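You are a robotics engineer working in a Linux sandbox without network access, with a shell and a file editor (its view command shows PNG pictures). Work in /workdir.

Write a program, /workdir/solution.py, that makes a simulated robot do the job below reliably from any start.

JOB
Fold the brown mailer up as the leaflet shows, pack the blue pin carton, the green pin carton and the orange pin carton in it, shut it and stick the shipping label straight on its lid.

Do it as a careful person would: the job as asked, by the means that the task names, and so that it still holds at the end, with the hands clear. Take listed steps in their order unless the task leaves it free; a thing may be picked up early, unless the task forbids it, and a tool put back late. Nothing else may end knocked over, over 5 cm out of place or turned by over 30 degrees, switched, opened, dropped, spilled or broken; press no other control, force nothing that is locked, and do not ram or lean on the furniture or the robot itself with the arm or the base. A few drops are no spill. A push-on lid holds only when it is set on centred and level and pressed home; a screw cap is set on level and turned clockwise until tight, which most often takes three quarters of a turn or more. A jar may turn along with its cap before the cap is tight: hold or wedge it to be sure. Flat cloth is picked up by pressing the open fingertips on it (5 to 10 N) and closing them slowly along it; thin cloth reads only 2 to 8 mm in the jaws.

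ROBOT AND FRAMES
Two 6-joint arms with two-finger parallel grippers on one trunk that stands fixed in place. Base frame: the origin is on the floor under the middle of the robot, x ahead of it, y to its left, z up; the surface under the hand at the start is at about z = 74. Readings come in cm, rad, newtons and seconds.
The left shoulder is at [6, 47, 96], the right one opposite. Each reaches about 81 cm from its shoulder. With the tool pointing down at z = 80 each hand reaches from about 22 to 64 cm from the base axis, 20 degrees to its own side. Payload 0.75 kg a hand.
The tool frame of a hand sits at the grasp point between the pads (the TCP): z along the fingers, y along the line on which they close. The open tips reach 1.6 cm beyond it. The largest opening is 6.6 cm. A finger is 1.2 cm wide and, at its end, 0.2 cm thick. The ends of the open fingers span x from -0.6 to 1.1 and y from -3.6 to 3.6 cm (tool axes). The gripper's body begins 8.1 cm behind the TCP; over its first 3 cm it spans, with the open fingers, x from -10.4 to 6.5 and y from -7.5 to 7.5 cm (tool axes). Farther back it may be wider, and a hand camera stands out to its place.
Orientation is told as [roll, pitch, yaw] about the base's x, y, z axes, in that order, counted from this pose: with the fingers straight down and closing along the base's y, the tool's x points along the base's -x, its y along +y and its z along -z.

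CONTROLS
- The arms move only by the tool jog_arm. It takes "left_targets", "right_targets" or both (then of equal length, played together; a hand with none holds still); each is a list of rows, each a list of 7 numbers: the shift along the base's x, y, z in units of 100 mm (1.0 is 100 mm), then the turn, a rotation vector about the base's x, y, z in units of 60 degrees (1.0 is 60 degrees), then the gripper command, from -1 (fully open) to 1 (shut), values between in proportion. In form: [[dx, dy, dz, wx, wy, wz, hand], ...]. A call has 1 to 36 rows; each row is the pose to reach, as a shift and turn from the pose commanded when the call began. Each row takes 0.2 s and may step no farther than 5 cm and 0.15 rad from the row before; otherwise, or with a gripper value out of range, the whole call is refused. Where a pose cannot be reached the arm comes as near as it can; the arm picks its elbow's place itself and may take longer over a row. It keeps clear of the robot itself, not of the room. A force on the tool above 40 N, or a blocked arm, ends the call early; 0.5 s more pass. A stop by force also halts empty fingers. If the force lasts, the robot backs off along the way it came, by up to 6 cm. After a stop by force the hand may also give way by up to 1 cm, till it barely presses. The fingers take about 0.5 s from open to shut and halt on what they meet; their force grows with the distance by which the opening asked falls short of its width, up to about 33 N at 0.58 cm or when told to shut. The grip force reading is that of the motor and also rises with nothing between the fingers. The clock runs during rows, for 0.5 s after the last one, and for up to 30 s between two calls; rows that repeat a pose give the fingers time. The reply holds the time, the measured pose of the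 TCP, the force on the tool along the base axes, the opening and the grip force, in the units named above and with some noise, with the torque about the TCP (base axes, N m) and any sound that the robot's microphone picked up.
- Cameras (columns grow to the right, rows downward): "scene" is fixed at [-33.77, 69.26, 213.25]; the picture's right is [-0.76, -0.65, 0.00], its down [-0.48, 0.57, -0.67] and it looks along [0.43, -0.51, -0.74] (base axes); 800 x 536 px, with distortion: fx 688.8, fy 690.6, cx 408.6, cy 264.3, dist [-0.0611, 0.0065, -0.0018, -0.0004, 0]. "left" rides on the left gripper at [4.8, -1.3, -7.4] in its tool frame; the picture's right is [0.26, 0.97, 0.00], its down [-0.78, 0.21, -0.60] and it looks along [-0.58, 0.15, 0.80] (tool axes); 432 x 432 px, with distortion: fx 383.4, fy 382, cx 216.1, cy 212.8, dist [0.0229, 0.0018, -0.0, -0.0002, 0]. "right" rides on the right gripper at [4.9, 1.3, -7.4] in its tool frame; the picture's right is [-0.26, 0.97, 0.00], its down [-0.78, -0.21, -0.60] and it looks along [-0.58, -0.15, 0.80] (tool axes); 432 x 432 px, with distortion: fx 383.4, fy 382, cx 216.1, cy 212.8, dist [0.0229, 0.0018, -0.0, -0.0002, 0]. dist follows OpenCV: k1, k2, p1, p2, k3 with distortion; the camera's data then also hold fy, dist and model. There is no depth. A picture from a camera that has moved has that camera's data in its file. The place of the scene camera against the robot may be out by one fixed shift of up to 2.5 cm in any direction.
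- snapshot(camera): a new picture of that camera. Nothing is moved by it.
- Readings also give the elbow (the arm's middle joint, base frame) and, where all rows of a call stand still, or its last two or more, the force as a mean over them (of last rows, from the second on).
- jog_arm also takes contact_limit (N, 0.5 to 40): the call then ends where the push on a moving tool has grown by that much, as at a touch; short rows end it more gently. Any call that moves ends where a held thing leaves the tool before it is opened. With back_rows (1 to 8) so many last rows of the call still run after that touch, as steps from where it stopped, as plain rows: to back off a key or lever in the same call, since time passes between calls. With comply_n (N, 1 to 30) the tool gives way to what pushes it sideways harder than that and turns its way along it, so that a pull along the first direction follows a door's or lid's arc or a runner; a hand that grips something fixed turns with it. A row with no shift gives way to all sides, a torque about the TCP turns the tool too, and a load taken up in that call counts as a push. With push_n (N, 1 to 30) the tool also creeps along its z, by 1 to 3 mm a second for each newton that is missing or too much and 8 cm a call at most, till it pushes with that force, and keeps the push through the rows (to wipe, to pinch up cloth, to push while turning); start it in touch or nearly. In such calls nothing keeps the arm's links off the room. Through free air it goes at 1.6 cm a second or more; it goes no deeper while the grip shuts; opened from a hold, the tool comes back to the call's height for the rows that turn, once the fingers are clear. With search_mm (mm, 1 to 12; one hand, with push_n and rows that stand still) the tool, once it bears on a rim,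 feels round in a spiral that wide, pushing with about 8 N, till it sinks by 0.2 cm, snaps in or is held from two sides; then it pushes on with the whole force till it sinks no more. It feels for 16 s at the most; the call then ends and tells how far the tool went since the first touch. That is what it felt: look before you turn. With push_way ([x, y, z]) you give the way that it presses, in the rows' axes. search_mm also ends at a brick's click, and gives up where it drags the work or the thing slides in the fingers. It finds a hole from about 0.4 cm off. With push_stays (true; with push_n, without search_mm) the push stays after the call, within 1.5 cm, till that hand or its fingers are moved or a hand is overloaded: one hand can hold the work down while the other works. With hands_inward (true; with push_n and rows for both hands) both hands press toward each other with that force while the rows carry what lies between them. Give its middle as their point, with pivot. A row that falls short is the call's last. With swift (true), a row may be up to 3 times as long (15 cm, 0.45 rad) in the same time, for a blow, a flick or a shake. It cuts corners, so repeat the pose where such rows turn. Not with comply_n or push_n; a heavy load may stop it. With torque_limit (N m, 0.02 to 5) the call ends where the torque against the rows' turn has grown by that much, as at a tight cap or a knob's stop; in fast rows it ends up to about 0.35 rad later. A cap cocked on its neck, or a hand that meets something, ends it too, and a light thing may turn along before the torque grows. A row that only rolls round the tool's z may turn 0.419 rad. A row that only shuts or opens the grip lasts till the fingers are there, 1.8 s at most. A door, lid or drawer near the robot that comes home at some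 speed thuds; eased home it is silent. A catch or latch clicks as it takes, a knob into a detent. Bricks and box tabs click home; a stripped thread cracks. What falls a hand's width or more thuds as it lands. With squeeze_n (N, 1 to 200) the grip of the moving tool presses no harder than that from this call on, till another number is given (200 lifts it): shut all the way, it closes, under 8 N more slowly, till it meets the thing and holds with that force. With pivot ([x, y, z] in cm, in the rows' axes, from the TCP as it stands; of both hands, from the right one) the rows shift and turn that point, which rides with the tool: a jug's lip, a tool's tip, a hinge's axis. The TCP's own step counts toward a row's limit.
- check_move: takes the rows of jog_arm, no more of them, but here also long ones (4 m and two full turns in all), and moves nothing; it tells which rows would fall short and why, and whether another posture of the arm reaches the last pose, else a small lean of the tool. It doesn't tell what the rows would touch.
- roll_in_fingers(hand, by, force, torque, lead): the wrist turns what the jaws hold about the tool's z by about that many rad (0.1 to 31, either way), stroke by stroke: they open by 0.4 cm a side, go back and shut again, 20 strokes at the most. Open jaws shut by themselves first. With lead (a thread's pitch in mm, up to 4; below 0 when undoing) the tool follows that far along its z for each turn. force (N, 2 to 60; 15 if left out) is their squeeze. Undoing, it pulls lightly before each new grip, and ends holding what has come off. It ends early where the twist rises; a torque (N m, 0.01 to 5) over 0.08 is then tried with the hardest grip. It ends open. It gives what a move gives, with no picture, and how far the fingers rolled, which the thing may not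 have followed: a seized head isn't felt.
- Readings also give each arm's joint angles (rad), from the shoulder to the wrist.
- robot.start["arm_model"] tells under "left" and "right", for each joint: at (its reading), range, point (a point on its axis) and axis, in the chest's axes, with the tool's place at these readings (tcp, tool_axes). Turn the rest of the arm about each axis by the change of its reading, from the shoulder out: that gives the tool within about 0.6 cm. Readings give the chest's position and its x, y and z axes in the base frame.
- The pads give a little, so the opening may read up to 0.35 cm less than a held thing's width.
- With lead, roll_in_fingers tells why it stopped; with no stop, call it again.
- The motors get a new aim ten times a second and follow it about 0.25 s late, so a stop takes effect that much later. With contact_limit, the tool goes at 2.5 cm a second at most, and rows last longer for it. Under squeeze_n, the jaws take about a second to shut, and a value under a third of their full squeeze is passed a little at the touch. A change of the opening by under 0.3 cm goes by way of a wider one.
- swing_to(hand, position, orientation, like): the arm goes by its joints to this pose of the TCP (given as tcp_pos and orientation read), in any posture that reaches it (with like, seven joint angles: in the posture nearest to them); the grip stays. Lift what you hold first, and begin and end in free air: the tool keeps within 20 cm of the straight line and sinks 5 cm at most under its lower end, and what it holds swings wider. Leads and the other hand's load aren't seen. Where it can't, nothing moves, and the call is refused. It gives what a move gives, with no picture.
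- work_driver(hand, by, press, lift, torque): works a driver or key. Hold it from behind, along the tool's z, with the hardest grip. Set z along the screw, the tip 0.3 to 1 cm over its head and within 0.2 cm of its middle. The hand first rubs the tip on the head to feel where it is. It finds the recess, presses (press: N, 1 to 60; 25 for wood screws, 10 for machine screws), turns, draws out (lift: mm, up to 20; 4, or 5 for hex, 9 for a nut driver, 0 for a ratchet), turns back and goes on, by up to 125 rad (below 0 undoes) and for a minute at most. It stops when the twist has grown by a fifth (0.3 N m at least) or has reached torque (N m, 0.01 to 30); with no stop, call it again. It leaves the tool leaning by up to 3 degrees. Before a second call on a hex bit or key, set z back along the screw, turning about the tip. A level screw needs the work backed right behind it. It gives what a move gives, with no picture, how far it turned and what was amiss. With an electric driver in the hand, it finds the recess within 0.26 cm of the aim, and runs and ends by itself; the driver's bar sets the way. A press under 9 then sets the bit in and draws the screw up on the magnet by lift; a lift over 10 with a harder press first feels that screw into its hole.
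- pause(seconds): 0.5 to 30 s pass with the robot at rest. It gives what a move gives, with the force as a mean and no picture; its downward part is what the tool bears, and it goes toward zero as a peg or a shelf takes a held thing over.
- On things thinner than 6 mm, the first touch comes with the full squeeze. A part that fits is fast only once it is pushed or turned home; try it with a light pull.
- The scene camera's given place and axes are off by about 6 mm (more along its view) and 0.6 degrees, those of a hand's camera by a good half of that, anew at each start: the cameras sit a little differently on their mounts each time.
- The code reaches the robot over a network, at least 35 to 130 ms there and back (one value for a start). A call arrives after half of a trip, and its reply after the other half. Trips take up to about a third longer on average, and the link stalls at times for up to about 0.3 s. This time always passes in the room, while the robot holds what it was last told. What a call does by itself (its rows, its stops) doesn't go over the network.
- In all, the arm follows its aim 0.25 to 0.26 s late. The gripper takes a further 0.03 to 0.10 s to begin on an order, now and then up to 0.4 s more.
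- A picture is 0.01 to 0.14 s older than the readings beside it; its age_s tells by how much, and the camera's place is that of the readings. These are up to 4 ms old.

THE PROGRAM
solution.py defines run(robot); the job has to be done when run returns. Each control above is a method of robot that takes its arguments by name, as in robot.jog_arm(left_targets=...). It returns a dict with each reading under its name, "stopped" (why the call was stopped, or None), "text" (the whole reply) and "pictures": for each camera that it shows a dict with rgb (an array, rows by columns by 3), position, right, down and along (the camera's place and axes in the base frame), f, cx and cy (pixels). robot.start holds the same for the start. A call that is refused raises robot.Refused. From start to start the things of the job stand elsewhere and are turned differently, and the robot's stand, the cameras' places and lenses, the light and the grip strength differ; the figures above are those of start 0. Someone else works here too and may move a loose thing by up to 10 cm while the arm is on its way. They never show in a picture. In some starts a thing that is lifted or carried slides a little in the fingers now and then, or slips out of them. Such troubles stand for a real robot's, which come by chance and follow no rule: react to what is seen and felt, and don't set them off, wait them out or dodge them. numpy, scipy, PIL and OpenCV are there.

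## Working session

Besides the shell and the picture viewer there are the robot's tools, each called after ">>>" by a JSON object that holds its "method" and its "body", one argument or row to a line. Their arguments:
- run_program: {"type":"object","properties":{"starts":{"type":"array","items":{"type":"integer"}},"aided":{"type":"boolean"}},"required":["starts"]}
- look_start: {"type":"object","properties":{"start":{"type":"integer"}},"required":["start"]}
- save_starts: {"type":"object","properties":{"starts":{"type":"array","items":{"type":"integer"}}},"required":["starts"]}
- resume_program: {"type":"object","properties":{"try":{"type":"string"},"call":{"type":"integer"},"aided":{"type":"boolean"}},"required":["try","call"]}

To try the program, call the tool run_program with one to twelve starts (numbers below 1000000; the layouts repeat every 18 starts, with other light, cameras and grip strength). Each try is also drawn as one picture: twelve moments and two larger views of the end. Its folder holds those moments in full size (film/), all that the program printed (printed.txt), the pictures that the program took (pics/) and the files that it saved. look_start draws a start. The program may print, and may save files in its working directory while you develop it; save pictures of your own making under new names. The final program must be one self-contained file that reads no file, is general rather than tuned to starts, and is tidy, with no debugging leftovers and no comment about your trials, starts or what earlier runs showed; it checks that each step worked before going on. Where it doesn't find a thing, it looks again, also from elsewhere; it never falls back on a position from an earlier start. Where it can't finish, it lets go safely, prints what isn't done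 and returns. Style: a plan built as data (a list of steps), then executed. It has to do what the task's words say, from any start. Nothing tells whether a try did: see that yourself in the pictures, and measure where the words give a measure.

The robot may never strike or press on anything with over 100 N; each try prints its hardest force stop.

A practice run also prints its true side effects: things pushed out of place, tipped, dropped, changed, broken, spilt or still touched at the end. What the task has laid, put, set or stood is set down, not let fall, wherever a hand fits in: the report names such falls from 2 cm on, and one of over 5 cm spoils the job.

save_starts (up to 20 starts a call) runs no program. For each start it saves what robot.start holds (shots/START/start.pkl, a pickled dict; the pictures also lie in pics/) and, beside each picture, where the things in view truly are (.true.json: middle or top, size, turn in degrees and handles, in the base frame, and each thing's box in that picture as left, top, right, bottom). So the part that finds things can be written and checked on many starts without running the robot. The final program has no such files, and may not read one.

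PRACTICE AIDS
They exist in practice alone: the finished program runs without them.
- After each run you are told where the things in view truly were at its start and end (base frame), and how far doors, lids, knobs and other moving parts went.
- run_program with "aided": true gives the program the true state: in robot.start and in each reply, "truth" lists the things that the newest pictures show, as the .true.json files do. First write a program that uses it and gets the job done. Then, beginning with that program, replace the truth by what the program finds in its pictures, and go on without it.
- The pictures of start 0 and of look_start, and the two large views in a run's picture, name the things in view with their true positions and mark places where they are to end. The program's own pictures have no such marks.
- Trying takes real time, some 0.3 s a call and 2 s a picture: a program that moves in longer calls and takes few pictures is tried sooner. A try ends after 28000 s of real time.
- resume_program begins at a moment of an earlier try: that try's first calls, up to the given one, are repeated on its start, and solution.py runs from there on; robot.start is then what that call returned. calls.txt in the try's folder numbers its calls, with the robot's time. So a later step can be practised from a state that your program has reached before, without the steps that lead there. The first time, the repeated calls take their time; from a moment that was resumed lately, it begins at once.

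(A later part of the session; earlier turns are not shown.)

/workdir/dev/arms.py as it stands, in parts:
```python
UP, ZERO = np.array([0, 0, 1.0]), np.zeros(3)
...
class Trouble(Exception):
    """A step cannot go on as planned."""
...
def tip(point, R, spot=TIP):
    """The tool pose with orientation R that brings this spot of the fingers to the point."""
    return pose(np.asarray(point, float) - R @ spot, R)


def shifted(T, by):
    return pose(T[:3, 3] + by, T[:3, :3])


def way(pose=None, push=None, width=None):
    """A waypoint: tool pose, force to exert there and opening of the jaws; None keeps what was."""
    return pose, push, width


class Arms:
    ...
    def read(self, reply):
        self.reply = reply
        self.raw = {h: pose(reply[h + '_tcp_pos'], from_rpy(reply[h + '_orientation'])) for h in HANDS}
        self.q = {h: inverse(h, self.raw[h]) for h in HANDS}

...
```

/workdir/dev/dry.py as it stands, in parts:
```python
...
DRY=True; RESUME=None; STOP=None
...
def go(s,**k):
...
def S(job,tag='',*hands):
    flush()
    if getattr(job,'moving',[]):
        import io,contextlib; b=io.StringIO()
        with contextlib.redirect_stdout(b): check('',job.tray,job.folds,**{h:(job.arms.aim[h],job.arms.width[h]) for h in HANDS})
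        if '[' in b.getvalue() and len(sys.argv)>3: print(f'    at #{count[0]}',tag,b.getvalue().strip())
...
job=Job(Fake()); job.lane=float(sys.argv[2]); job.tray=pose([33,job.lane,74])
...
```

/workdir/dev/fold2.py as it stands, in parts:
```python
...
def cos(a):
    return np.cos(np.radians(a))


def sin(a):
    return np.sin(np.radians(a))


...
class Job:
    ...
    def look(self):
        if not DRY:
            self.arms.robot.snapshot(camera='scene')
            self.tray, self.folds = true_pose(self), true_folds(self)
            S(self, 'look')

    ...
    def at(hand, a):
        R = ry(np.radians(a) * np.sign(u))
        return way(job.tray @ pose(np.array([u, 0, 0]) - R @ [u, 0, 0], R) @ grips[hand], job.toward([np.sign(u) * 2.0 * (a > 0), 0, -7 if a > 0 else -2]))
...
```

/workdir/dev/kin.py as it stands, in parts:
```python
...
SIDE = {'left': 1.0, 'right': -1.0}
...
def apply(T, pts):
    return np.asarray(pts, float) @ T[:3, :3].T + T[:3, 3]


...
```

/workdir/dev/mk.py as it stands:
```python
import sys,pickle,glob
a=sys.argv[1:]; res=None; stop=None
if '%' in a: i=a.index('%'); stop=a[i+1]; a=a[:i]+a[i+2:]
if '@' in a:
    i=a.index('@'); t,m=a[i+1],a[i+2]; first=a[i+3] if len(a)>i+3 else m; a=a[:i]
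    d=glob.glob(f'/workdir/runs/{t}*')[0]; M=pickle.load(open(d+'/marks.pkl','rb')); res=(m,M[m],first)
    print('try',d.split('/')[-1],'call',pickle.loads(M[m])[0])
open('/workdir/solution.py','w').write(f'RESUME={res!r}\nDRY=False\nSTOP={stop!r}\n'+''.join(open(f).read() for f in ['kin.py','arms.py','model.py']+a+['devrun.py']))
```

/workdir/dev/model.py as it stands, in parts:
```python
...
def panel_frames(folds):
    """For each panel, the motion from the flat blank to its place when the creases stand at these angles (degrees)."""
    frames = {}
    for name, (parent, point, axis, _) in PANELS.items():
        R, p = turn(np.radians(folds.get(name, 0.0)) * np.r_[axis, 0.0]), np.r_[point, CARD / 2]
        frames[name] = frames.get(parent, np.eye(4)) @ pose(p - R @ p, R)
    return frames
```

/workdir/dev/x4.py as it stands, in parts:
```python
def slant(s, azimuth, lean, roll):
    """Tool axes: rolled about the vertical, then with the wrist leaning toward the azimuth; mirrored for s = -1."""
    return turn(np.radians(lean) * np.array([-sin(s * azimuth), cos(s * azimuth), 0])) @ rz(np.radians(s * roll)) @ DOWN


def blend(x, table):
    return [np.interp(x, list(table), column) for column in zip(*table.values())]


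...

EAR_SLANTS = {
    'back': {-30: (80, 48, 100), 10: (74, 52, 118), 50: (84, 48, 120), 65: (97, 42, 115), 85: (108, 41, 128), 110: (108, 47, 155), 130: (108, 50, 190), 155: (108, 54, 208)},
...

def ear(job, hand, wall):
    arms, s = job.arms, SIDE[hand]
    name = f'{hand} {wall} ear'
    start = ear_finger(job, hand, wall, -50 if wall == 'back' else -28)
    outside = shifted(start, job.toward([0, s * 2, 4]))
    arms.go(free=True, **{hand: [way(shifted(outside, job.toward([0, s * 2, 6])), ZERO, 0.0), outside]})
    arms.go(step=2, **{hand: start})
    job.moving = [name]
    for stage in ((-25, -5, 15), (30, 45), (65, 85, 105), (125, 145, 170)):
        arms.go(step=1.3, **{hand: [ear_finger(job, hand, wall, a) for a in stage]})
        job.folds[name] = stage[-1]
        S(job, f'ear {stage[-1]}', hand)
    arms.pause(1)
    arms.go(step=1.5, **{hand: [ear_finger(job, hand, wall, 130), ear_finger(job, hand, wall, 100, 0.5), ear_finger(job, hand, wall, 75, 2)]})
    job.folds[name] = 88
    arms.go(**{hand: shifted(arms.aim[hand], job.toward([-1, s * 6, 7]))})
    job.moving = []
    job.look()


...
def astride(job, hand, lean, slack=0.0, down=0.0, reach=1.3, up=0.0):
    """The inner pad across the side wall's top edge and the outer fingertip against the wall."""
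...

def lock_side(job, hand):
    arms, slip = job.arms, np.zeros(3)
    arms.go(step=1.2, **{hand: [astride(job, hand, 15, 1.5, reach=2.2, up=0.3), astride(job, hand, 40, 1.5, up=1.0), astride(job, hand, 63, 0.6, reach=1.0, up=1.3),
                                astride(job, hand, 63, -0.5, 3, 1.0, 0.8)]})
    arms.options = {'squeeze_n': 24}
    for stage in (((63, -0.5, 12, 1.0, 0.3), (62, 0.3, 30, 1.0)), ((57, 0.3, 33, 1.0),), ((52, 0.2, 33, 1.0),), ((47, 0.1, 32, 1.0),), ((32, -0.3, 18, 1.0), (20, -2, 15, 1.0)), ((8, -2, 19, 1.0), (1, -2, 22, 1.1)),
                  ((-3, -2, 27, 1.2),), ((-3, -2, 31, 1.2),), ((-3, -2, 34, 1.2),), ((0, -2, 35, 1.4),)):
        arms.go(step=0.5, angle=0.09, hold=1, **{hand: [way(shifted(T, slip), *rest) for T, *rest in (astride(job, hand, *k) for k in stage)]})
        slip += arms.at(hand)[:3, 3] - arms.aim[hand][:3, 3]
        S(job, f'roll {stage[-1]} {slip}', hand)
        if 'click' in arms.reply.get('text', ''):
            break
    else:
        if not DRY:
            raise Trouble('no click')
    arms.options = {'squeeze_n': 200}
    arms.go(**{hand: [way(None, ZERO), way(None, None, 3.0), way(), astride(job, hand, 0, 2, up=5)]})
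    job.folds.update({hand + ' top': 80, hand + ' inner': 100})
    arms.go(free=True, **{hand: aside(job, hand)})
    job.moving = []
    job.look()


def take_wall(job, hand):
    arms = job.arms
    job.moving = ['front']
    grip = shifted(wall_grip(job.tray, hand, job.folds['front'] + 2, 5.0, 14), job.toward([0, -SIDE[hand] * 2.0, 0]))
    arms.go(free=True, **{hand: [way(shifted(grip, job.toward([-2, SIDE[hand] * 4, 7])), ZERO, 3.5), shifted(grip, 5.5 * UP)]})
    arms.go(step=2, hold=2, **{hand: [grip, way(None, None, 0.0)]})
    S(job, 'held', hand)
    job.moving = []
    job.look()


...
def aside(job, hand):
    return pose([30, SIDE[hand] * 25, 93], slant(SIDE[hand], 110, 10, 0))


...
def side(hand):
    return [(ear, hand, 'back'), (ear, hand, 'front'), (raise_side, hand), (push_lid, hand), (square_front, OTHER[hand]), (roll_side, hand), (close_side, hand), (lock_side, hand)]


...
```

```bash
cd /workdir/dev; python3 - <<'E'
s=open('x4.py').read()
a=s.index('EAR_SLANTS = {'); b=s.index('def ear(job')
s=s[:a]+'''EAR_WAYS = {
    'back': {-30: (77, 52, 104, 2.8, 4.4), 10: (86, 50, 106, 3.0, 4.4), 35: (94, 47, 109, 3.1, 4.4), 55: (101, 44, 112, 3.1, 4.3), 75: (103, 38, 123, 3.3, 4.3),
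             95: (107, 41, 138, 3.3, 4.3), 115: (107, 51, 198, 3.4, 4.3), 135: (110, 53, 208, 3.2, 4.3), 155: (111, 55, 215, 2.9, 4.2)},
    'front': {-28: (105, 50, 135, 3.6, 4.3), 90: (96, 48, 135, 3.6, 4.3), 155: (80, 54, 135, 3.6, 4.3)}}


def ear_finger(job, hand, wall, a, up=0.0):
    s, w = SIDE[hand], 1 if wall == 'back' else -1
    *lean, h, r = blend(a, EAR_WAYS[wall])
    point = apply(panel_frames({wall: 87})[wall], [w * (5.65 + h), s * (10.49 + r * cos(a) + 0.6 * sin(a)), 0.15 + r * sin(a) - 0.6 * cos(a)])
    return job.tray @ tip(point + [0, s * 0.015 * max(-a, 0), up], slant(s, *lean))


'''+s[b:]
s=s.replace("for stage in ((-25, -5, 15), (30, 45), (65, 85, 105), (125, 145, 170)):","for stage in ((-25, -5, 15, 35, 55, 75), (95, 115, 135, 155, 168)):")
s=s.replace("[ear_finger(job, hand, wall, 130), ear_finger(job, hand, wall, 100, 0.5), ear_finger(job, hand, wall, 75, 2)]","[ear_finger(job, hand, wall, a) for a in (135, 115, 95)] + [ear_finger(job, hand, wall, 72, 0.5)]")
a=s.index('def lock_side'); b=s.index('def take_wall')
s=s[:a]+'''def bear_on(job, hand, stages):
    """Presses stage by stage, each from where the hand has got to; tells whether the tabs were heard to click."""
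    arms, slip = job.arms, np.zeros(3)
    for stage in stages:
        arms.go(step=0.5, angle=0.09, hold=1, **{hand: [way(shifted(T, slip), *rest) for T, *rest in (astride(job, hand, *k) for k in stage)]})
        slip += arms.at(hand)[:3, 3] - arms.aim[hand][:3, 3]
        S(job, f'bear {stage[-1]} {slip}', hand)
        if 'click' in arms.reply.get('text', ''):
            return True
    return DRY


def press_ridge(job, hand):
    arms = job.arms
    arms.go(step=1.2, **{hand: [astride(job, hand, 15, 1.5, reach=2.2, up=0.3), astride(job, hand, 40, 1.5, up=1.0), astride(job, hand, 63, 0.6, reach=1.0, up=1.3),
                                astride(job, hand, 63, -0.5, 3, 1.0, 0.8)]})
    bear_on(job, hand, (((63, -0.5, 12, 1.0, 0.3), (62, 0.3, 30, 1.0)), ((57, 0.3, 33, 1.0),), ((52, 0.2, 33, 1.0),), ((47, 0.1, 32, 1.0),)))


def lock_side(job, hand):
    arms = job.arms
    arms.go(step=1.2, **{hand: [astride(job, hand, 47, 0.8, 0, 1.0, 0.3), astride(job, hand, 20, 1.5, 0, 2.2), astride(job, hand, 3, 1.3, 0, 3.2)]})
    arms.options = {'squeeze_n': 24}
    arms.go(hold=4, **{hand: astride(job, hand, 3, -2, 0, 3.2)})
    S(job, 'squeezed', hand)
    if not bear_on(job, hand, [[(lean, -2, down, 3.2)] for lean, down in ((6, 24), (2, 29), (6, 31), (0, 33), (5, 34), (-2, 34), (8, 34))]):
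        raise Trouble('no click')
    arms.options = {'squeeze_n': 200}
    arms.go(**{hand: [way(None, ZERO), way(None, None, 3.0), way(), astride(job, hand, 0, 2, up=5)]})
    job.folds.update({hand + ' top': 80, hand + ' inner': 100})
    arms.go(free=True, **{hand: aside(job, hand)})
    job.moving = []
    job.look()


'''+s[b:]
s=s.replace("(close_side, hand), (lock_side, hand)","(close_side, hand), (press_ridge, hand), (lock_side, hand)")
open('x4.py','w').write(s)
E
python3 dry.py fold2.py,x1.py,x4.py 3 2>&1 | grep -A5 "ear ('left', 'back" | cut -c1-200
python3 mk.py fold2.py x1.py x4.py % fold_tuck_left @ 062 ear_left_back
```

```text
== ear ('left', 'back') 163 # 77
  #80 line 682 ear n=12: [l left wing 0.2 cam@11]
  #81 line 682 ear n=17: [l left wing 0.0 cam@3] [l back 0.7 finger@16] [l lid 0.7 rail@16]
  #82 line 686 ear n=16: [l left wing 0.0 cam@4]
== ear ('left', 'front') 180 # 83
  #86 line 682 ear n=11: [l left inner 0.7 rail@8]
try 062_start7 call 136
```

```bash
cd /workdir/dev; ls -la; cat x4.py
```

```text
total 304
drwxr-xr-x 2 agent agent  4096 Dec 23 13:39 .
drwxr-xr-x 7 agent agent  4096 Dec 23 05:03 ..
-rw-r--r-- 1 agent agent  7747 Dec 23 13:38 arms.py
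-rw-r--r-- 1 agent agent   826 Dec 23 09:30 b.txt
-rw-r--r-- 1 agent agent   972 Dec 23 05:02 cam0.py
-rw-r--r-- 1 agent agent   235 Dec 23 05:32 chk.py
-rw-r--r-- 1 agent agent  4248 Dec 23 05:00 core0.py
-rw-r--r-- 1 agent agent  6517 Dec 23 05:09 core1.py
-rw-r--r-- 1 agent agent  7267 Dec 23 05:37 core2.py
-rw-r--r-- 1 agent agent  3733 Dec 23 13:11 devrun.py
-rw-r--r-- 1 agent agent  4157 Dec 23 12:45 dry.py
-rw-r--r-- 1 agent agent  3402 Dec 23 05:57 dz.py
-rw-r--r-- 1 agent agent  1947 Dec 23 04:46 e1.py
-rw-r--r-- 1 agent agent   483 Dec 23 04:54 e2.py
-rw-r--r-- 1 agent agent   886 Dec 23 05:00 e3.py
-rw-r--r-- 1 agent agent  1847 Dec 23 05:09 e4.py
-rw-r--r-- 1 agent agent  1979 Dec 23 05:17 e5.py
-rw-r--r-- 1 agent agent  1131 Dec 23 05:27 e6.py
-rw-r--r-- 1 agent agent   673 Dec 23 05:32 e7.py
-rw-r--r-- 1 agent agent  1212 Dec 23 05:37 e8.py
-rw-r--r-- 1 agent agent 14169 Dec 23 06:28 fold1.py
-rw-r--r-- 1 agent agent 16865 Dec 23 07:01 fold2.py
-rw-r--r-- 1 agent agent  1151 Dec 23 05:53 grid.py
-rw-r--r-- 1 agent agent  2363 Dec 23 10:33 kin.py
-rw-r--r-- 1 agent agent  1434 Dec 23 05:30 kp.py
-rw-r--r-- 1 agent agent  1771 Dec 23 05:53 lay.py
-rw-r--r-- 1 agent agent   546 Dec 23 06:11 mk.py
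-rw-r--r-- 1 agent agent  2071 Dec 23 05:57 model.py
-rw-r--r-- 1 agent agent   486 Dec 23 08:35 o1.py
-rw-r--r-- 1 agent agent   628 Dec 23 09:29 o2.py
-rw-r--r-- 1 agent agent  2533 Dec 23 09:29 o3.py
-rw-r--r-- 1 agent agent  1003 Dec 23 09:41 o4.py
-rw-r--r-- 1 agent agent  1940 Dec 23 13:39 o5.py
-rw-r--r-- 1 agent agent  4373 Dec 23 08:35 opt.py
-rw-r--r-- 1 agent agent  3563 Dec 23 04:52 outline.py
-rw-r--r-- 1 agent agent  1793 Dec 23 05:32 p1.py
-rw-r--r-- 1 agent agent  1202 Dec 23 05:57 s1.py
-rw-r--r-- 1 agent agent   917 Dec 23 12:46 s2.out
-rw-r--r-- 1 agent agent  1478 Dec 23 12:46 s2.py
-rw-r--r-- 1 agent agent  1902 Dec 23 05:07 sag.py
-rw-r--r-- 1 agent agent  1737 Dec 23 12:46 srch.py
-rw-r--r-- 1 agent agent   906 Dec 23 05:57 t1.py
-rw-r--r-- 1 agent agent   959 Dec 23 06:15 t2.py
-rw-r--r-- 1 agent agent   616 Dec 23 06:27 tab.py
-rw-r--r-- 1 agent agent  7255 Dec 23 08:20 x1.py
-rw-r--r-- 1 agent agent  1005 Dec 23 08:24 x2.py
-rw-r--r-- 1 agent agent  1607 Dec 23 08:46 x3.py
-rw-r--r-- 1 agent agent 19915 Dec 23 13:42 x4.py
-rw-r--r-- 1 agent agent 14108 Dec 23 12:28 x4_cf.py
-rw-r--r-- 1 agent agent 13524 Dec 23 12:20 x4_old.py
-rw-r--r-- 1 agent agent  1067 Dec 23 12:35 x5.py
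-rw-r--r-- 1 agent agent  1149 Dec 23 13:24 x6.py


def slant(s, azimuth, lean, roll):
    """Tool axes: rolled about the vertical, then with the wrist leaning toward the azimuth; mirrored for s = -1."""
    return turn(np.radians(lean) * np.array([-sin(s * azimuth), cos(s * azimuth), 0])) @ rz(np.radians(s * roll)) @ DOWN


def blend(x, table):
    return [np.interp(x, list(table), column) for column in zip(*table.values())]


def behind_back(job, hand, a, r=20.0, v=7.0, off=0.7, tray=None):
    s = SIDE[hand]
    high = blend(a, {30: (95, 63, -90), 60: (100, 75, -90), 90: (88, 73, -90), 120: (70, 68, -80)})
    R = slant(s, *blend(r, {5.8: (60, 30, -30), 13: (52, 42, -45), 20: high}))
    return (job.tray if tray is None else tray) @ tip([5.65 + r * cos(a) + off * sin(a), s * v, 0.15 + r * sin(a) - off * cos(a)], R)


def raise_back(job):
    arms = job.arms
    arms.go(free=True, left=way(shifted(behind_back(job, 'left', 22, 22.6, 15.5, 5.5), 6 * UP), ZERO, 0.0))
    arms.go(left=[behind_back(job, 'left', 22, 22.6, v, 5.5) for v in (12, 7.3)])
    job.moving = list(PANELS)
    arms.go(step=3, left=[behind_back(job, 'left', a, 22.6, 7.3) for a in np.linspace(22, 118, 9)])
    job.folds['back'] = 110
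    S(job, 'raised', 'left', 'right')


def crease_back(job, depth=166):
    arms = job.arms
    job.moving = list(PANELS)
    arms.go(step=2.5, left=[behind_back(job, 'left', 120, 13, 5), behind_back(job, 'left', 125, 5.8, 2, 0.5)])
    job.folds['back'] = 125
    S(job, 'low', 'left', 'right')
    for a in (140, 155, 161, 167):
        normal = job.toward([-sin(a), 0, cos(a)])
        arms.go(step=1, hold=1, left=way(behind_back(job, 'left', a, 5.8, 2, 0.4), np.interp(a, (130, 148), (4, 14)) * normal))
        job.folds['back'] = a
        S(job, f'press {a}', 'left', 'right')
        job.look()
        if job.folds['back'] > 148:
            break
    arms.pause(3)
    arms.go(step=2.5, left=[way(behind_back(job, 'left', 125, 5.8, 2), ZERO), behind_back(job, 'left', 112, 13, 5), behind_back(job, 'left', 100),
                            behind_back(job, 'left', 75), behind_back(job, 'left', 75, v=22)])
    job.folds['back'] = 88
    job.moving = []
    job.look()


def tilted(tray, u, angle):
    R = ry(np.radians(angle))
    return tray @ pose(np.array([u, 0, 0]) - R @ [u, 0, 0], R)


def wall_grip(tray, hand, a, r=5.0, lean=10.0):
    s = SIDE[hand]
    normal = np.array([sin(a), 0, cos(a)])
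    R = turn(normal * np.radians(-s * lean)) @ tool([cos(a), 0, -sin(a)], s * normal)
    return tray @ pose([-5.65 - r * cos(a), s * 8.0, 0.15 + r * sin(a)], R)


def bear_down(job, hand, force):
    arms = job.arms
    arms.go(step=0.4, **{hand: way(shifted(arms.aim[hand], -0.5 * UP), -8 * UP)})
    arms.go(**{hand: way(arms.at(hand), -force * UP)})
    if not DRY and abs(force - arms.force(hand)[2]) > 4:
        arms.go(**{hand: way(None, -(2 * force - arms.force(hand)[2]) * UP)})
    S(job, 'bears', hand)


def shift_tray(job, hand, x, y, force=25):
    arms = job.arms
    grip, job.tray = inv(job.tray) @ arms.at(hand), pose([x, y, TABLE])
    job.moving = list(PANELS)
    foot = [-5.65, 0, 0.15]
    R = ry(np.radians(0 if DRY else np.clip(87.5 - job.folds['front'], -6, 6)))
    arms.go(step=1.5, **{hand: [way(arms.at(hand), -3 * UP), job.tray @ pose(foot - R @ foot, R) @ grip]})
    if force > 10:
        bear_down(job, hand, force)
    job.moving = []
    job.look()


def take_front(job, tilt=47):
    arms, flat = job.arms, job.tray
    grip = inv(flat) @ arms.aim['right']
    job.moving = list(PANELS)
    arms.go(free=True, left=way(wall_grip(tilted(flat, 5.65, tilt + 12), 'left', 0, 13), None, 6.0), right=way(None, -2 * UP))
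    arms.go(step=2, angle=0.1, right=[tilted(flat, 5.65, a) @ grip for a in np.linspace(0, tilt, 5)[1:]])
    job.tray = tilted(flat, 5.65, tilt)
    S(job, 'tilted', 'right')
    arms.go(step=2, hold=2, left=[wall_grip(job.tray, 'left', 0, 10), wall_grip(job.tray, 'left', 0), way(None, None, 2.0), way(None, None, 0.0)])
    S(job, 'pinched', 'left', 'right')
    drop_flaps(job, 'right')
    job.moving = list(PANELS)
    goal = pose([43.5, job.lane, TABLE])
    path = [wall_grip(tilted(between(flat, goal, t), 5.65, tilt * k), 'left', a) for t, k, a in ((0.4, 0.75, 20), (0.8, 0.4, 45), (1, 0.1, 75))]
    arms.go(step=2, left=path, right=[way(), way(), shifted(arms.aim['right'], [0, -3, 6])])
    job.tray, job.folds['front'] = goal, 75
    S(job, 'down', 'left')
    arms.go(step=1, hold=8, left=[way(wall_grip(goal, 'left', 90), -5 * UP), wall_grip(goal, 'left', 104)])
    job.folds['front'] = 104
    S(job, 'over', 'left')
    arms.go(step=1, left=wall_grip(goal, 'left', 90))
    job.folds['front'] = 89
    job.moving = ['front']
    bear_down(job, 'left', 14)
    job.look()


EAR_WAYS = {
    'back': {-30: (77, 52, 104, 2.8, 4.4), 10: (86, 50, 106, 3.0, 4.4), 35: (94, 47, 109, 3.1, 4.4), 55: (101, 44, 112, 3.1, 4.3), 75: (103, 38, 123, 3.3, 4.3),
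             95: (107, 41, 138, 3.3, 4.3), 115: (107, 51, 198, 3.4, 4.3), 135: (110, 53, 208, 3.2, 4.3), 155: (111, 55, 215, 2.9, 4.2)},
    'front': {-28: (105, 50, 135, 3.6, 4.3), 90: (96, 48, 135, 3.6, 4.3), 155: (80, 54, 135, 3.6, 4.3)}}


def ear_finger(job, hand, wall, a, up=0.0):
    s, w = SIDE[hand], 1 if wall == 'back' else -1
    *lean, h, r = blend(a, EAR_WAYS[wall])
    point = apply(panel_frames({wall: 87})[wall], [w * (5.65 + h), s * (10.49 + r * cos(a) + 0.6 * sin(a)), 0.15 + r * sin(a) - 0.6 * cos(a)])
    return job.tray @ tip(point + [0, s * 0.015 * max(-a, 0), up], slant(s, *lean))


def ear(job, hand, wall):
    arms, s = job.arms, SIDE[hand]
    name = f'{hand} {wall} ear'
    start = ear_finger(job, hand, wall, -50 if wall == 'back' else -28)
    outside = shifted(start, job.toward([0, s * 2, 4]))
    arms.go(free=True, **{hand: [way(shifted(outside, job.toward([0, s * 2, 6])), ZERO, 0.0), outside]})
    arms.go(step=2, **{hand: start})
    job.moving = [name]
    for stage in ((-25, -5, 15, 35, 55, 75), (95, 115, 135, 155, 168)):
        arms.go(step=1.3, **{hand: [ear_finger(job, hand, wall, a) for a in stage]})
        job.folds[name] = stage[-1]
        S(job, f'ear {stage[-1]}', hand)
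    arms.pause(1)
    arms.go(step=1.5, **{hand: [ear_finger(job, hand, wall, a) for a in (135, 115, 95)] + [ear_finger(job, hand, wall, 72, 0.5)]})
    job.folds[name] = 88
    arms.go(**{hand: shifted(arms.aim[hand], job.toward([-1, s * 6, 7]))})
    job.moving = []
    job.look()


def push_lid(job, hand):
    arms = job.arms
    arms.go(free=True, **{hand: [shifted(arms.aim[hand], job.toward([-3, SIDE[hand] * 10, 1])), behind_back(job, hand, 62, v=24)]})
    job.moving = ['back', 'lid', 'tuck']
    arms.go(**{hand: [behind_back(job, hand, a) for a in (62, 80, 93, 93, 70)] + [behind_back(job, hand, 70, v=24)]})
    job.folds['back'] = 88
    job.moving = []
    job.look()


def square_front(job, hand):
    arms = job.arms
    foot, R = np.array([-5.65, 0, 0.15]), ry(np.radians(0 if DRY else np.clip(0.75 * (87.5 - job.folds['front']), -7, 7)))
    job.moving = ['front']
    arms.go(hold=1, **{hand: job.tray @ pose(foot - R @ foot, R) @ inv(job.tray) @ arms.aim[hand]})
    job.moving = []
    job.look()


def raise_side(job, hand):
    arms, s = job.arms, SIDE[hand]

    def grip(outer, flap, r, lean=12, width=0.0, inward=0.0):
        along = -np.array([0, s * cos(flap), sin(flap)])
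        normal = np.array([0, sin(flap), -s * cos(flap)])
        R = turn(normal * np.radians(-lean)) @ tool(along, normal)
        hinge = np.array([-3.5, s * (10.82 + 7.31 * cos(outer)), 0.15 + 7.31 * sin(outer)])
        return way(job.tray @ tip(hinge - r * along - s * inward * normal, R, TIP + [0, s * max(width - 0.3, 0) / 2, 0]), None, width)

    def fork(outer, flap):
        return grip(outer, flap, -0.7 * cos(flap - outer), inward=0.3 * sin(flap - outer))
    job.moving = [hand + ' inner', hand + ' outer', hand + ' top', 'front']
    path = take_flap_paths(job, hand, -3.0, 0)
    arms.go(free=True, **{hand: path[0]})
    arms.go(step=2, angle=0.14, hold=2, **{hand: path[1:]})
    S(job, 'pinched', hand)
    arms.go(step=1.5, **{hand: [grip(25, 64, 3.8, 3), grip(55, 70, 3.9, 5), grip(88, 82, 3.9)]})
    S(job, 'raised', hand)
    arms.go(step=2, **{hand: [grip(56, 76, 3.9), grip(50, 74, 3.9, 12, 3.0), grip(48, 72, 9.5, 12, 4.0)]})
    job.folds.update({hand + ' outer': 48, hand + ' inner': 30})
    job.look()


CALIPER = {65: (50, 10, 2.3, -2.0), 80: (40, 11, 2.3, -2.0), 95: (26, 15, 2.3, -1.8), 110: (20, 17, 2.5, -1.5), 130: (15, 22, 3.1, -1.0), 160: (8, 26, 3.1, -0.4), 180: (0, 28, 3.1, 0)}


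def caliper(job, hand, bend, width=None, out=0.0, up=0.0, steeper=0.0):
    """The jaws astride the side wall's top, one tip on the outer wall and one on the flap, which is bent in so far."""
    s = SIDE[hand]
    lean, back, depth, u = blend(bend, CALIPER)
    R = rx(-s * np.radians(lean - steeper)) @ ry(-np.radians(back)) @ DOWN
    if width is None:
        width = min((depth * sin(bend) + 0.33 + np.interp(bend, (65, 180), (0, 0.6))) / -cos(bend + lean), 6.6)
    return way(job.tray @ tip([u, s * (11.0 + out), 7.5 - depth + up], R, TIP + [0, s * width / 2, 0]), None, width)


def roll_side(job, hand):
    arms, holder = job.arms, OTHER[hand]
    job.moving = [hand + ' inner', hand + ' outer', hand + ' top', 'front']
    arms.go(free=True, **{hand: caliper(job, hand, 65, 1, 12.5, 6.5, 10)})
    arms.go(step=2, **{hand: [caliper(job, hand, 65, *k) for k in ((1, 11, 1, 10), (1, 8, -2.0, 4), (3, 5.5, -1.6), (6.6, 3.5, -1.0))]})
    S(job, 'near', hand, holder)
    for stage in ((65,), (80, 95), (110, 130), (145, 160)):
        arms.go(step=1.2, **{hand: [caliper(job, hand, b) for b in stage]})
        b = stage[-1]
        job.folds.update({hand + ' outer': 90, hand + ' top': max(b - 95, 0), hand + ' inner': min(b, 95)})
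        S(job, f'bend {b}', hand, holder)


def astride(job, hand, lean, slack=0.0, down=0.0, reach=1.3, up=0.0):
    """The inner pad across the side wall's top edge and the outer fingertip against the wall."""
    s = SIDE[hand]
    R = rx(-s * np.radians(lean)) @ ry(-np.radians(np.interp(lean, (0, 55), (26, 8)))) @ DOWN
    apart = (0.95 + reach * sin(abs(lean))) / cos(lean)
    T = job.tray @ tip([-0.5, s * 10.0, 7.7 + up], R, TIP - [0, s * (apart + max(slack, 0)) / 2, reach])
    return way(T, job.toward([0, -s * down * lean / 160, -down]), max(apart + slack, 0.0))


def close_side(job, hand):
    arms = job.arms
    arms.options = {'squeeze_n': 24}
    arms.go(step=1, hold=3, **{hand: [astride(job, hand, 10, 0.6, reach=2.6), astride(job, hand, 10, -2, 4, 2.6)]})
    arms.go(step=0.3, angle=0.05, hold=2, **{hand: [astride(job, hand, 8, -2, 26, 2.8), astride(job, hand, 0, -2, 30, 3.6)]})
    S(job, 'dragged', hand)
    arms.options = {'squeeze_n': 200}
    arms.go(**{hand: [astride(job, hand, 0, -2, 0, 3.6), astride(job, hand, 0, 1.5, 0, 3.6)]})


def bear_on(job, hand, stages):
    """Presses stage by stage, each from where the hand has got to; tells whether the tabs were heard to click."""
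    arms, slip = job.arms, np.zeros(3)
    for stage in stages:
        arms.go(step=0.5, angle=0.09, hold=1, **{hand: [way(shifted(T, slip), *rest) for T, *rest in (astride(job, hand, *k) for k in stage)]})
        slip += arms.at(hand)[:3, 3] - arms.aim[hand][:3, 3]
        S(job, f'bear {stage[-1]} {slip}', hand)
        if 'click' in arms.reply.get('text', ''):
            return True
    return DRY


def press_ridge(job, hand):
    arms = job.arms
    arms.go(step=1.2, **{hand: [astride(job, hand, 15, 1.5, reach=2.2, up=0.3), astride(job, hand, 40, 1.5, up=1.0), astride(job, hand, 63, 0.6, reach=1.0, up=1.3),
                                astride(job, hand, 63, -0.5, 3, 1.0, 0.8)]})
    bear_on(job, hand, (((63, -0.5, 12, 1.0, 0.3), (62, 0.3, 30, 1.0)), ((57, 0.3, 33, 1.0),), ((52, 0.2, 33, 1.0),), ((47, 0.1, 32, 1.0),)))


def lock_side(job, hand):
    arms = job.arms
    arms.go(step=1.2, **{hand: [astride(job, hand, 47, 0.8, 0, 1.0, 0.3), astride(job, hand, 20, 1.5, 0, 2.2), astride(job, hand, 3, 1.3, 0, 3.2)]})
    arms.options = {'squeeze_n': 24}
    arms.go(hold=4, **{hand: astride(job, hand, 3, -2, 0, 3.2)})
    S(job, 'squeezed', hand)
    if not bear_on(job, hand, [[(lean, -2, down, 3.2)] for lean, down in ((6, 24), (2, 29), (6, 31), (0, 33), (5, 34), (-2, 34), (8, 34))]):
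        raise Trouble('no click')
    arms.options = {'squeeze_n': 200}
    arms.go(**{hand: [way(None, ZERO), way(None, None, 3.0), way(), astride(job, hand, 0, 2, up=5)]})
    job.folds.update({hand + ' top': 80, hand + ' inner': 100})
    arms.go(free=True, **{hand: aside(job, hand)})
    job.moving = []
    job.look()


def take_wall(job, hand):
    arms = job.arms
    job.moving = ['front']
    grip = shifted(wall_grip(job.tray, hand, job.folds['front'] + 2, 5.0, 14), job.toward([0, -SIDE[hand] * 2.0, 0]))
    arms.go(free=True, **{hand: [way(shifted(grip, job.toward([-2, SIDE[hand] * 4, 7])), ZERO, 3.5), shifted(grip, 5.5 * UP)]})
    arms.go(step=2, hold=2, **{hand: [grip, way(None, None, 0.0)]})
    S(job, 'held', hand)
    job.moving = []
    job.look()


def release(job, hand):
    arms = job.arms
    job.moving = ['front']
    arms.go(**{hand: [way(None, ZERO), way(None, None, 3.0), way(), arms.aim[hand] @ pose([0, 0, -7])]})
    arms.go(free=True, **{hand: aside(job, hand)})
    job.moving = []
    job.look()


def aside(job, hand):
    return pose([30, SIDE[hand] * 25, 93], slant(SIDE[hand], 110, 10, 0))


def pack(job, colour, level):
    arms = job.arms
    job.look()
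    t = {'centre': [34, 48, 74.8], 'yaw': 90} if DRY else arms.robot.truth[colour + ' pin carton']
    c = np.array(t['centre'])
    grip = carton_grip(c, t['yaw'])
    long = np.array([cos(t['yaw']), sin(t['yaw']), 0])
    grip = tip([c[0], c[1], TABLE + 0.5], tool(-UP - 0.25 * np.sign(long[1]) * long, U), np.array([0.3, 0, 1.6]))
    arms.go(free=True, left=way(shifted(grip, 5 * UP), ZERO, 5.5))
    arms.go(step=2, left=[grip, way(None, None, 0.0)], hold=3)
    S(job, 'held', 'left')
    held = inv(pose(c, rz(np.radians(t['yaw'] % 180)))) @ grip

    def spot(u, v, z):
        return job.tray @ pose([u, v, z], ry(-np.radians(3)) @ rz(np.pi / 2)) @ held
    rest = 1.15 + 1.6 * level
    arms.go(left=[way(shifted(grip, 9.5 * UP), 3 * UP), spot(-4, 22, 10.3), spot(-3, 0, 10.3), spot(-1.2, 0, 9.8)])
    arms.settle('left')
    S(job, 'over', 'left')
    arms.go(step=1.5, left=[spot(-1.1, 0, rest + 0.5), way(spot(-1.1, 0, rest), -2 * UP)])
    S(job, 'down', 'left')
    arms.go(step=2, left=[way(None, ZERO, 3.9), way(), spot(-1.2, 0, 9), spot(-4, 6, 11)])
    job.look()
    if not DRY:
        print([(n, apply(inv(job.tray), k['centre']).round(1), k['yaw'], k['tilt']) for n, k in arms.robot.truth.items() if n.endswith('carton')])


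def on_panel(job, name, **folds):
    return job.tray @ panel_frames({**job.folds, **{k.replace('_', ' '): v for k, v in folds.items()}})[name]


def fold_tuck(job, hand):
    arms, s = job.arms, SIDE[hand]

    def grip(a, back=0.0):
        R = tool([-cos(55), -s * sin(55), 0], [0, 0, -s])
        return on_panel(job, 'tuck', tuck=a) @ pose(np.array([28.0, s * 6.5, 0.15]) - back * R[:, 2], R)
    job.moving = ['tuck']
    arms.go(free=True, **{hand: way(grip(0, 7), ZERO, 5.0)})
    arms.go(step=2, hold=2, **{hand: [grip(0), way(None, None, 1.5), way(None, None, 0.0)]})
    S(job, 'pinched', hand)
    for stage in ((20, 40), (60, 80, 100, 120)):
        arms.go(step=1.5, **{hand: [grip(a) for a in stage]})
        S(job, f'tuck {stage[-1]}', hand)
    arms.go(step=2, **{hand: [grip(95), grip(72), way(None, None, 4.0), way(), grip(68, 7)]})
    job.folds['tuck'] = 66
    job.moving = []
    job.look()


def start_wings(job):
    arms = job.arms

    def grip(hand, a, back=0.0):
        s = SIDE[hand]
        R = tool([-sin(35), -s * cos(35), 0], [0, 0, -s])
        return on_panel(job, hand + ' wing', **{hand + '_wing': a}) @ pose(np.array([19.8, s * 14.2, 0.15]) - back * R[:, 2], R)
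    job.moving = [h + ' wing' for h in HANDS]
    arms.go(free=True, **{h: way(grip(h, 0, 7), ZERO, 5.0) for h in HANDS})
    arms.go(step=2, hold=2, **{h: [grip(h, 0), way(None, None, 1.5), way(None, None, 0.0)] for h in HANDS})
    S(job, 'pinched', *HANDS)
    arms.go(step=1.5, **{h: [grip(h, a) for a in (20, 40, 60)] for h in HANDS})
    S(job, 'wings', *HANDS)
    arms.go(step=2, **{h: [grip(h, 35), way(None, None, 4.5), way(), grip(h, 30, 6)] for h in HANDS})
    job.folds.update({h + ' wing': 28 for h in HANDS})
    job.look()


def guide_wings(job):
    arms = job.arms

    def corner(hand, a, lid=0.0, off=0.15, width=4.6):
        s = SIDE[hand]
        R = tool([-sin(40), -s * 0.8 * cos(40), 0.6 * cos(40)], [0, -s * 0.6 * s, -0.8 * s])
        point = [21.0, s * (9.7 + 3.0 * cos(a) + off * sin(a)), 0.15 + 3.0 * sin(a) - off * cos(a)]
        return way(on_panel(job, 'lid', lid=lid) @ tip(point, R, TIP - [0, s * width / 2, 0]), ZERO, width)
    job.moving = ['lid']
    arms.go(free=True, **{h: corner(h, 0, 0, 6, 5.4) for h in HANDS})
    arms.go(step=1.5, **{h: [corner(h, 25, 0, 1.5, 5.4)] + [corner(h, a, 0, width=5.4) for a in (45, 75, 108)] for h in HANDS})
    job.folds.update({h + ' wing': 105 for h in HANDS})
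    S(job, 'in', *HANDS)
    for stage in ((3, 15, 25), (38, 52)):
        arms.go(step=1.2, **{h: [corner(h, 108, b, width=4.1) for b in stage] for h in HANDS})
        job.folds['lid'] = stage[-1]
        S(job, f'lid {stage[-1]}', *HANDS)
    arms.go(step=1.5, **{h: [corner(h, 100, 36, 0.5, 5.0), corner(h, 90, 30, 3, 6.6)] for h in HANDS})
    job.folds['lid'] = 27
    job.folds.update({h + ' wing': 88 for h in HANDS})
    job.look()


def shut_lid(job):
    arms = job.arms

    def on_lid(lid, off=0.0, force=0.0):
        R = slant(-1, 95, 32, -90)
        return way(tip(apply(on_panel(job, 'lid', lid=lid), [22.0, -4.0, -off]), job.tray[:3, :3] @ R), -force * UP, 0.0)

    def on_tuck(lid, a, r=4.3, off=0.0):
        R = slant(1, 140, 52, 0)
        return way(tip(apply(on_panel(job, 'tuck', lid=lid, tuck=a), [23.88 + r, 3.5, -off]), job.tray[:3, :3] @ R), ZERO, 0.0)
    job.moving = ['lid']
    now = job.folds['lid']
    arms.go(free=True, right=on_lid(now - 10, 4), left=on_tuck(now, 45, off=6))
    arms.go(step=1.5, right=[on_lid(now - 5, 1), on_lid(45)], left=[way(), on_tuck(45, 60, off=1.5)])
    job.folds['lid'] = 45
    S(job, 'ready', *HANDS)
    arms.go(step=1.2, right=[on_lid(45), on_lid(50)], left=[on_tuck(45, 85), on_tuck(50, 115)])
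    job.folds.update(lid=50, tuck=115)
    S(job, 'tuck bent', *HANDS)
    arms.go(step=1, right=[on_lid(60), on_lid(70)], left=[on_tuck(60, 115), on_tuck(70, 108, 2.0)])
    job.folds.update(lid=70, tuck=105)
    S(job, 'tuck in', *HANDS)
    arms.go(step=1.5, right=[way(), on_lid(80)], left=[on_tuck(70, 100, 1.5, 3), shifted(on_tuck(70, 100, 1.5, 3)[0], [0, 6, 4])])
    S(job, 'lower', 'right')
    arms.go(step=0.6, hold=2, right=on_lid(92, force=14))
    job.folds.update(lid=90, tuck=90)
    S(job, 'shut', 'right')
    arms.go(step=1, right=[on_lid(90), on_lid(90, 7)])
    job.look()


def setup(job):
    job.tray = pose([31.5, job.lane, TABLE])
    job.folds = {'left inner': 30, 'right inner': 30}
    job.arms.aim = {h: stand_by(job, h) for h in HANDS}


def side(hand):
    return [(ear, hand, 'back'), (ear, hand, 'front'), (raise_side, hand), (push_lid, hand), (square_front, OTHER[hand]), (roll_side, hand), (close_side, hand), (press_ridge, hand), (lock_side, hand)]


PLAN = [(setup,), (start_back,), (raise_back,), (crease_back,), (take_front,), (shift_tray, 'left', 42, 3), *side('right'), (shift_tray, 'left', 38, 0, 0), (release, 'left'), (take_wall, 'right'), (shift_tray, 'right', 42, -2), *side('left'),
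        (shift_tray, 'right', 38, 3, 0), (release, 'right'), (pack, 'orange', 0), (pack, 'blue', 1), (pack, 'green', 2), (fold_tuck, 'left'), (start_wings,), (guide_wings,), (shut_lid,)]
```

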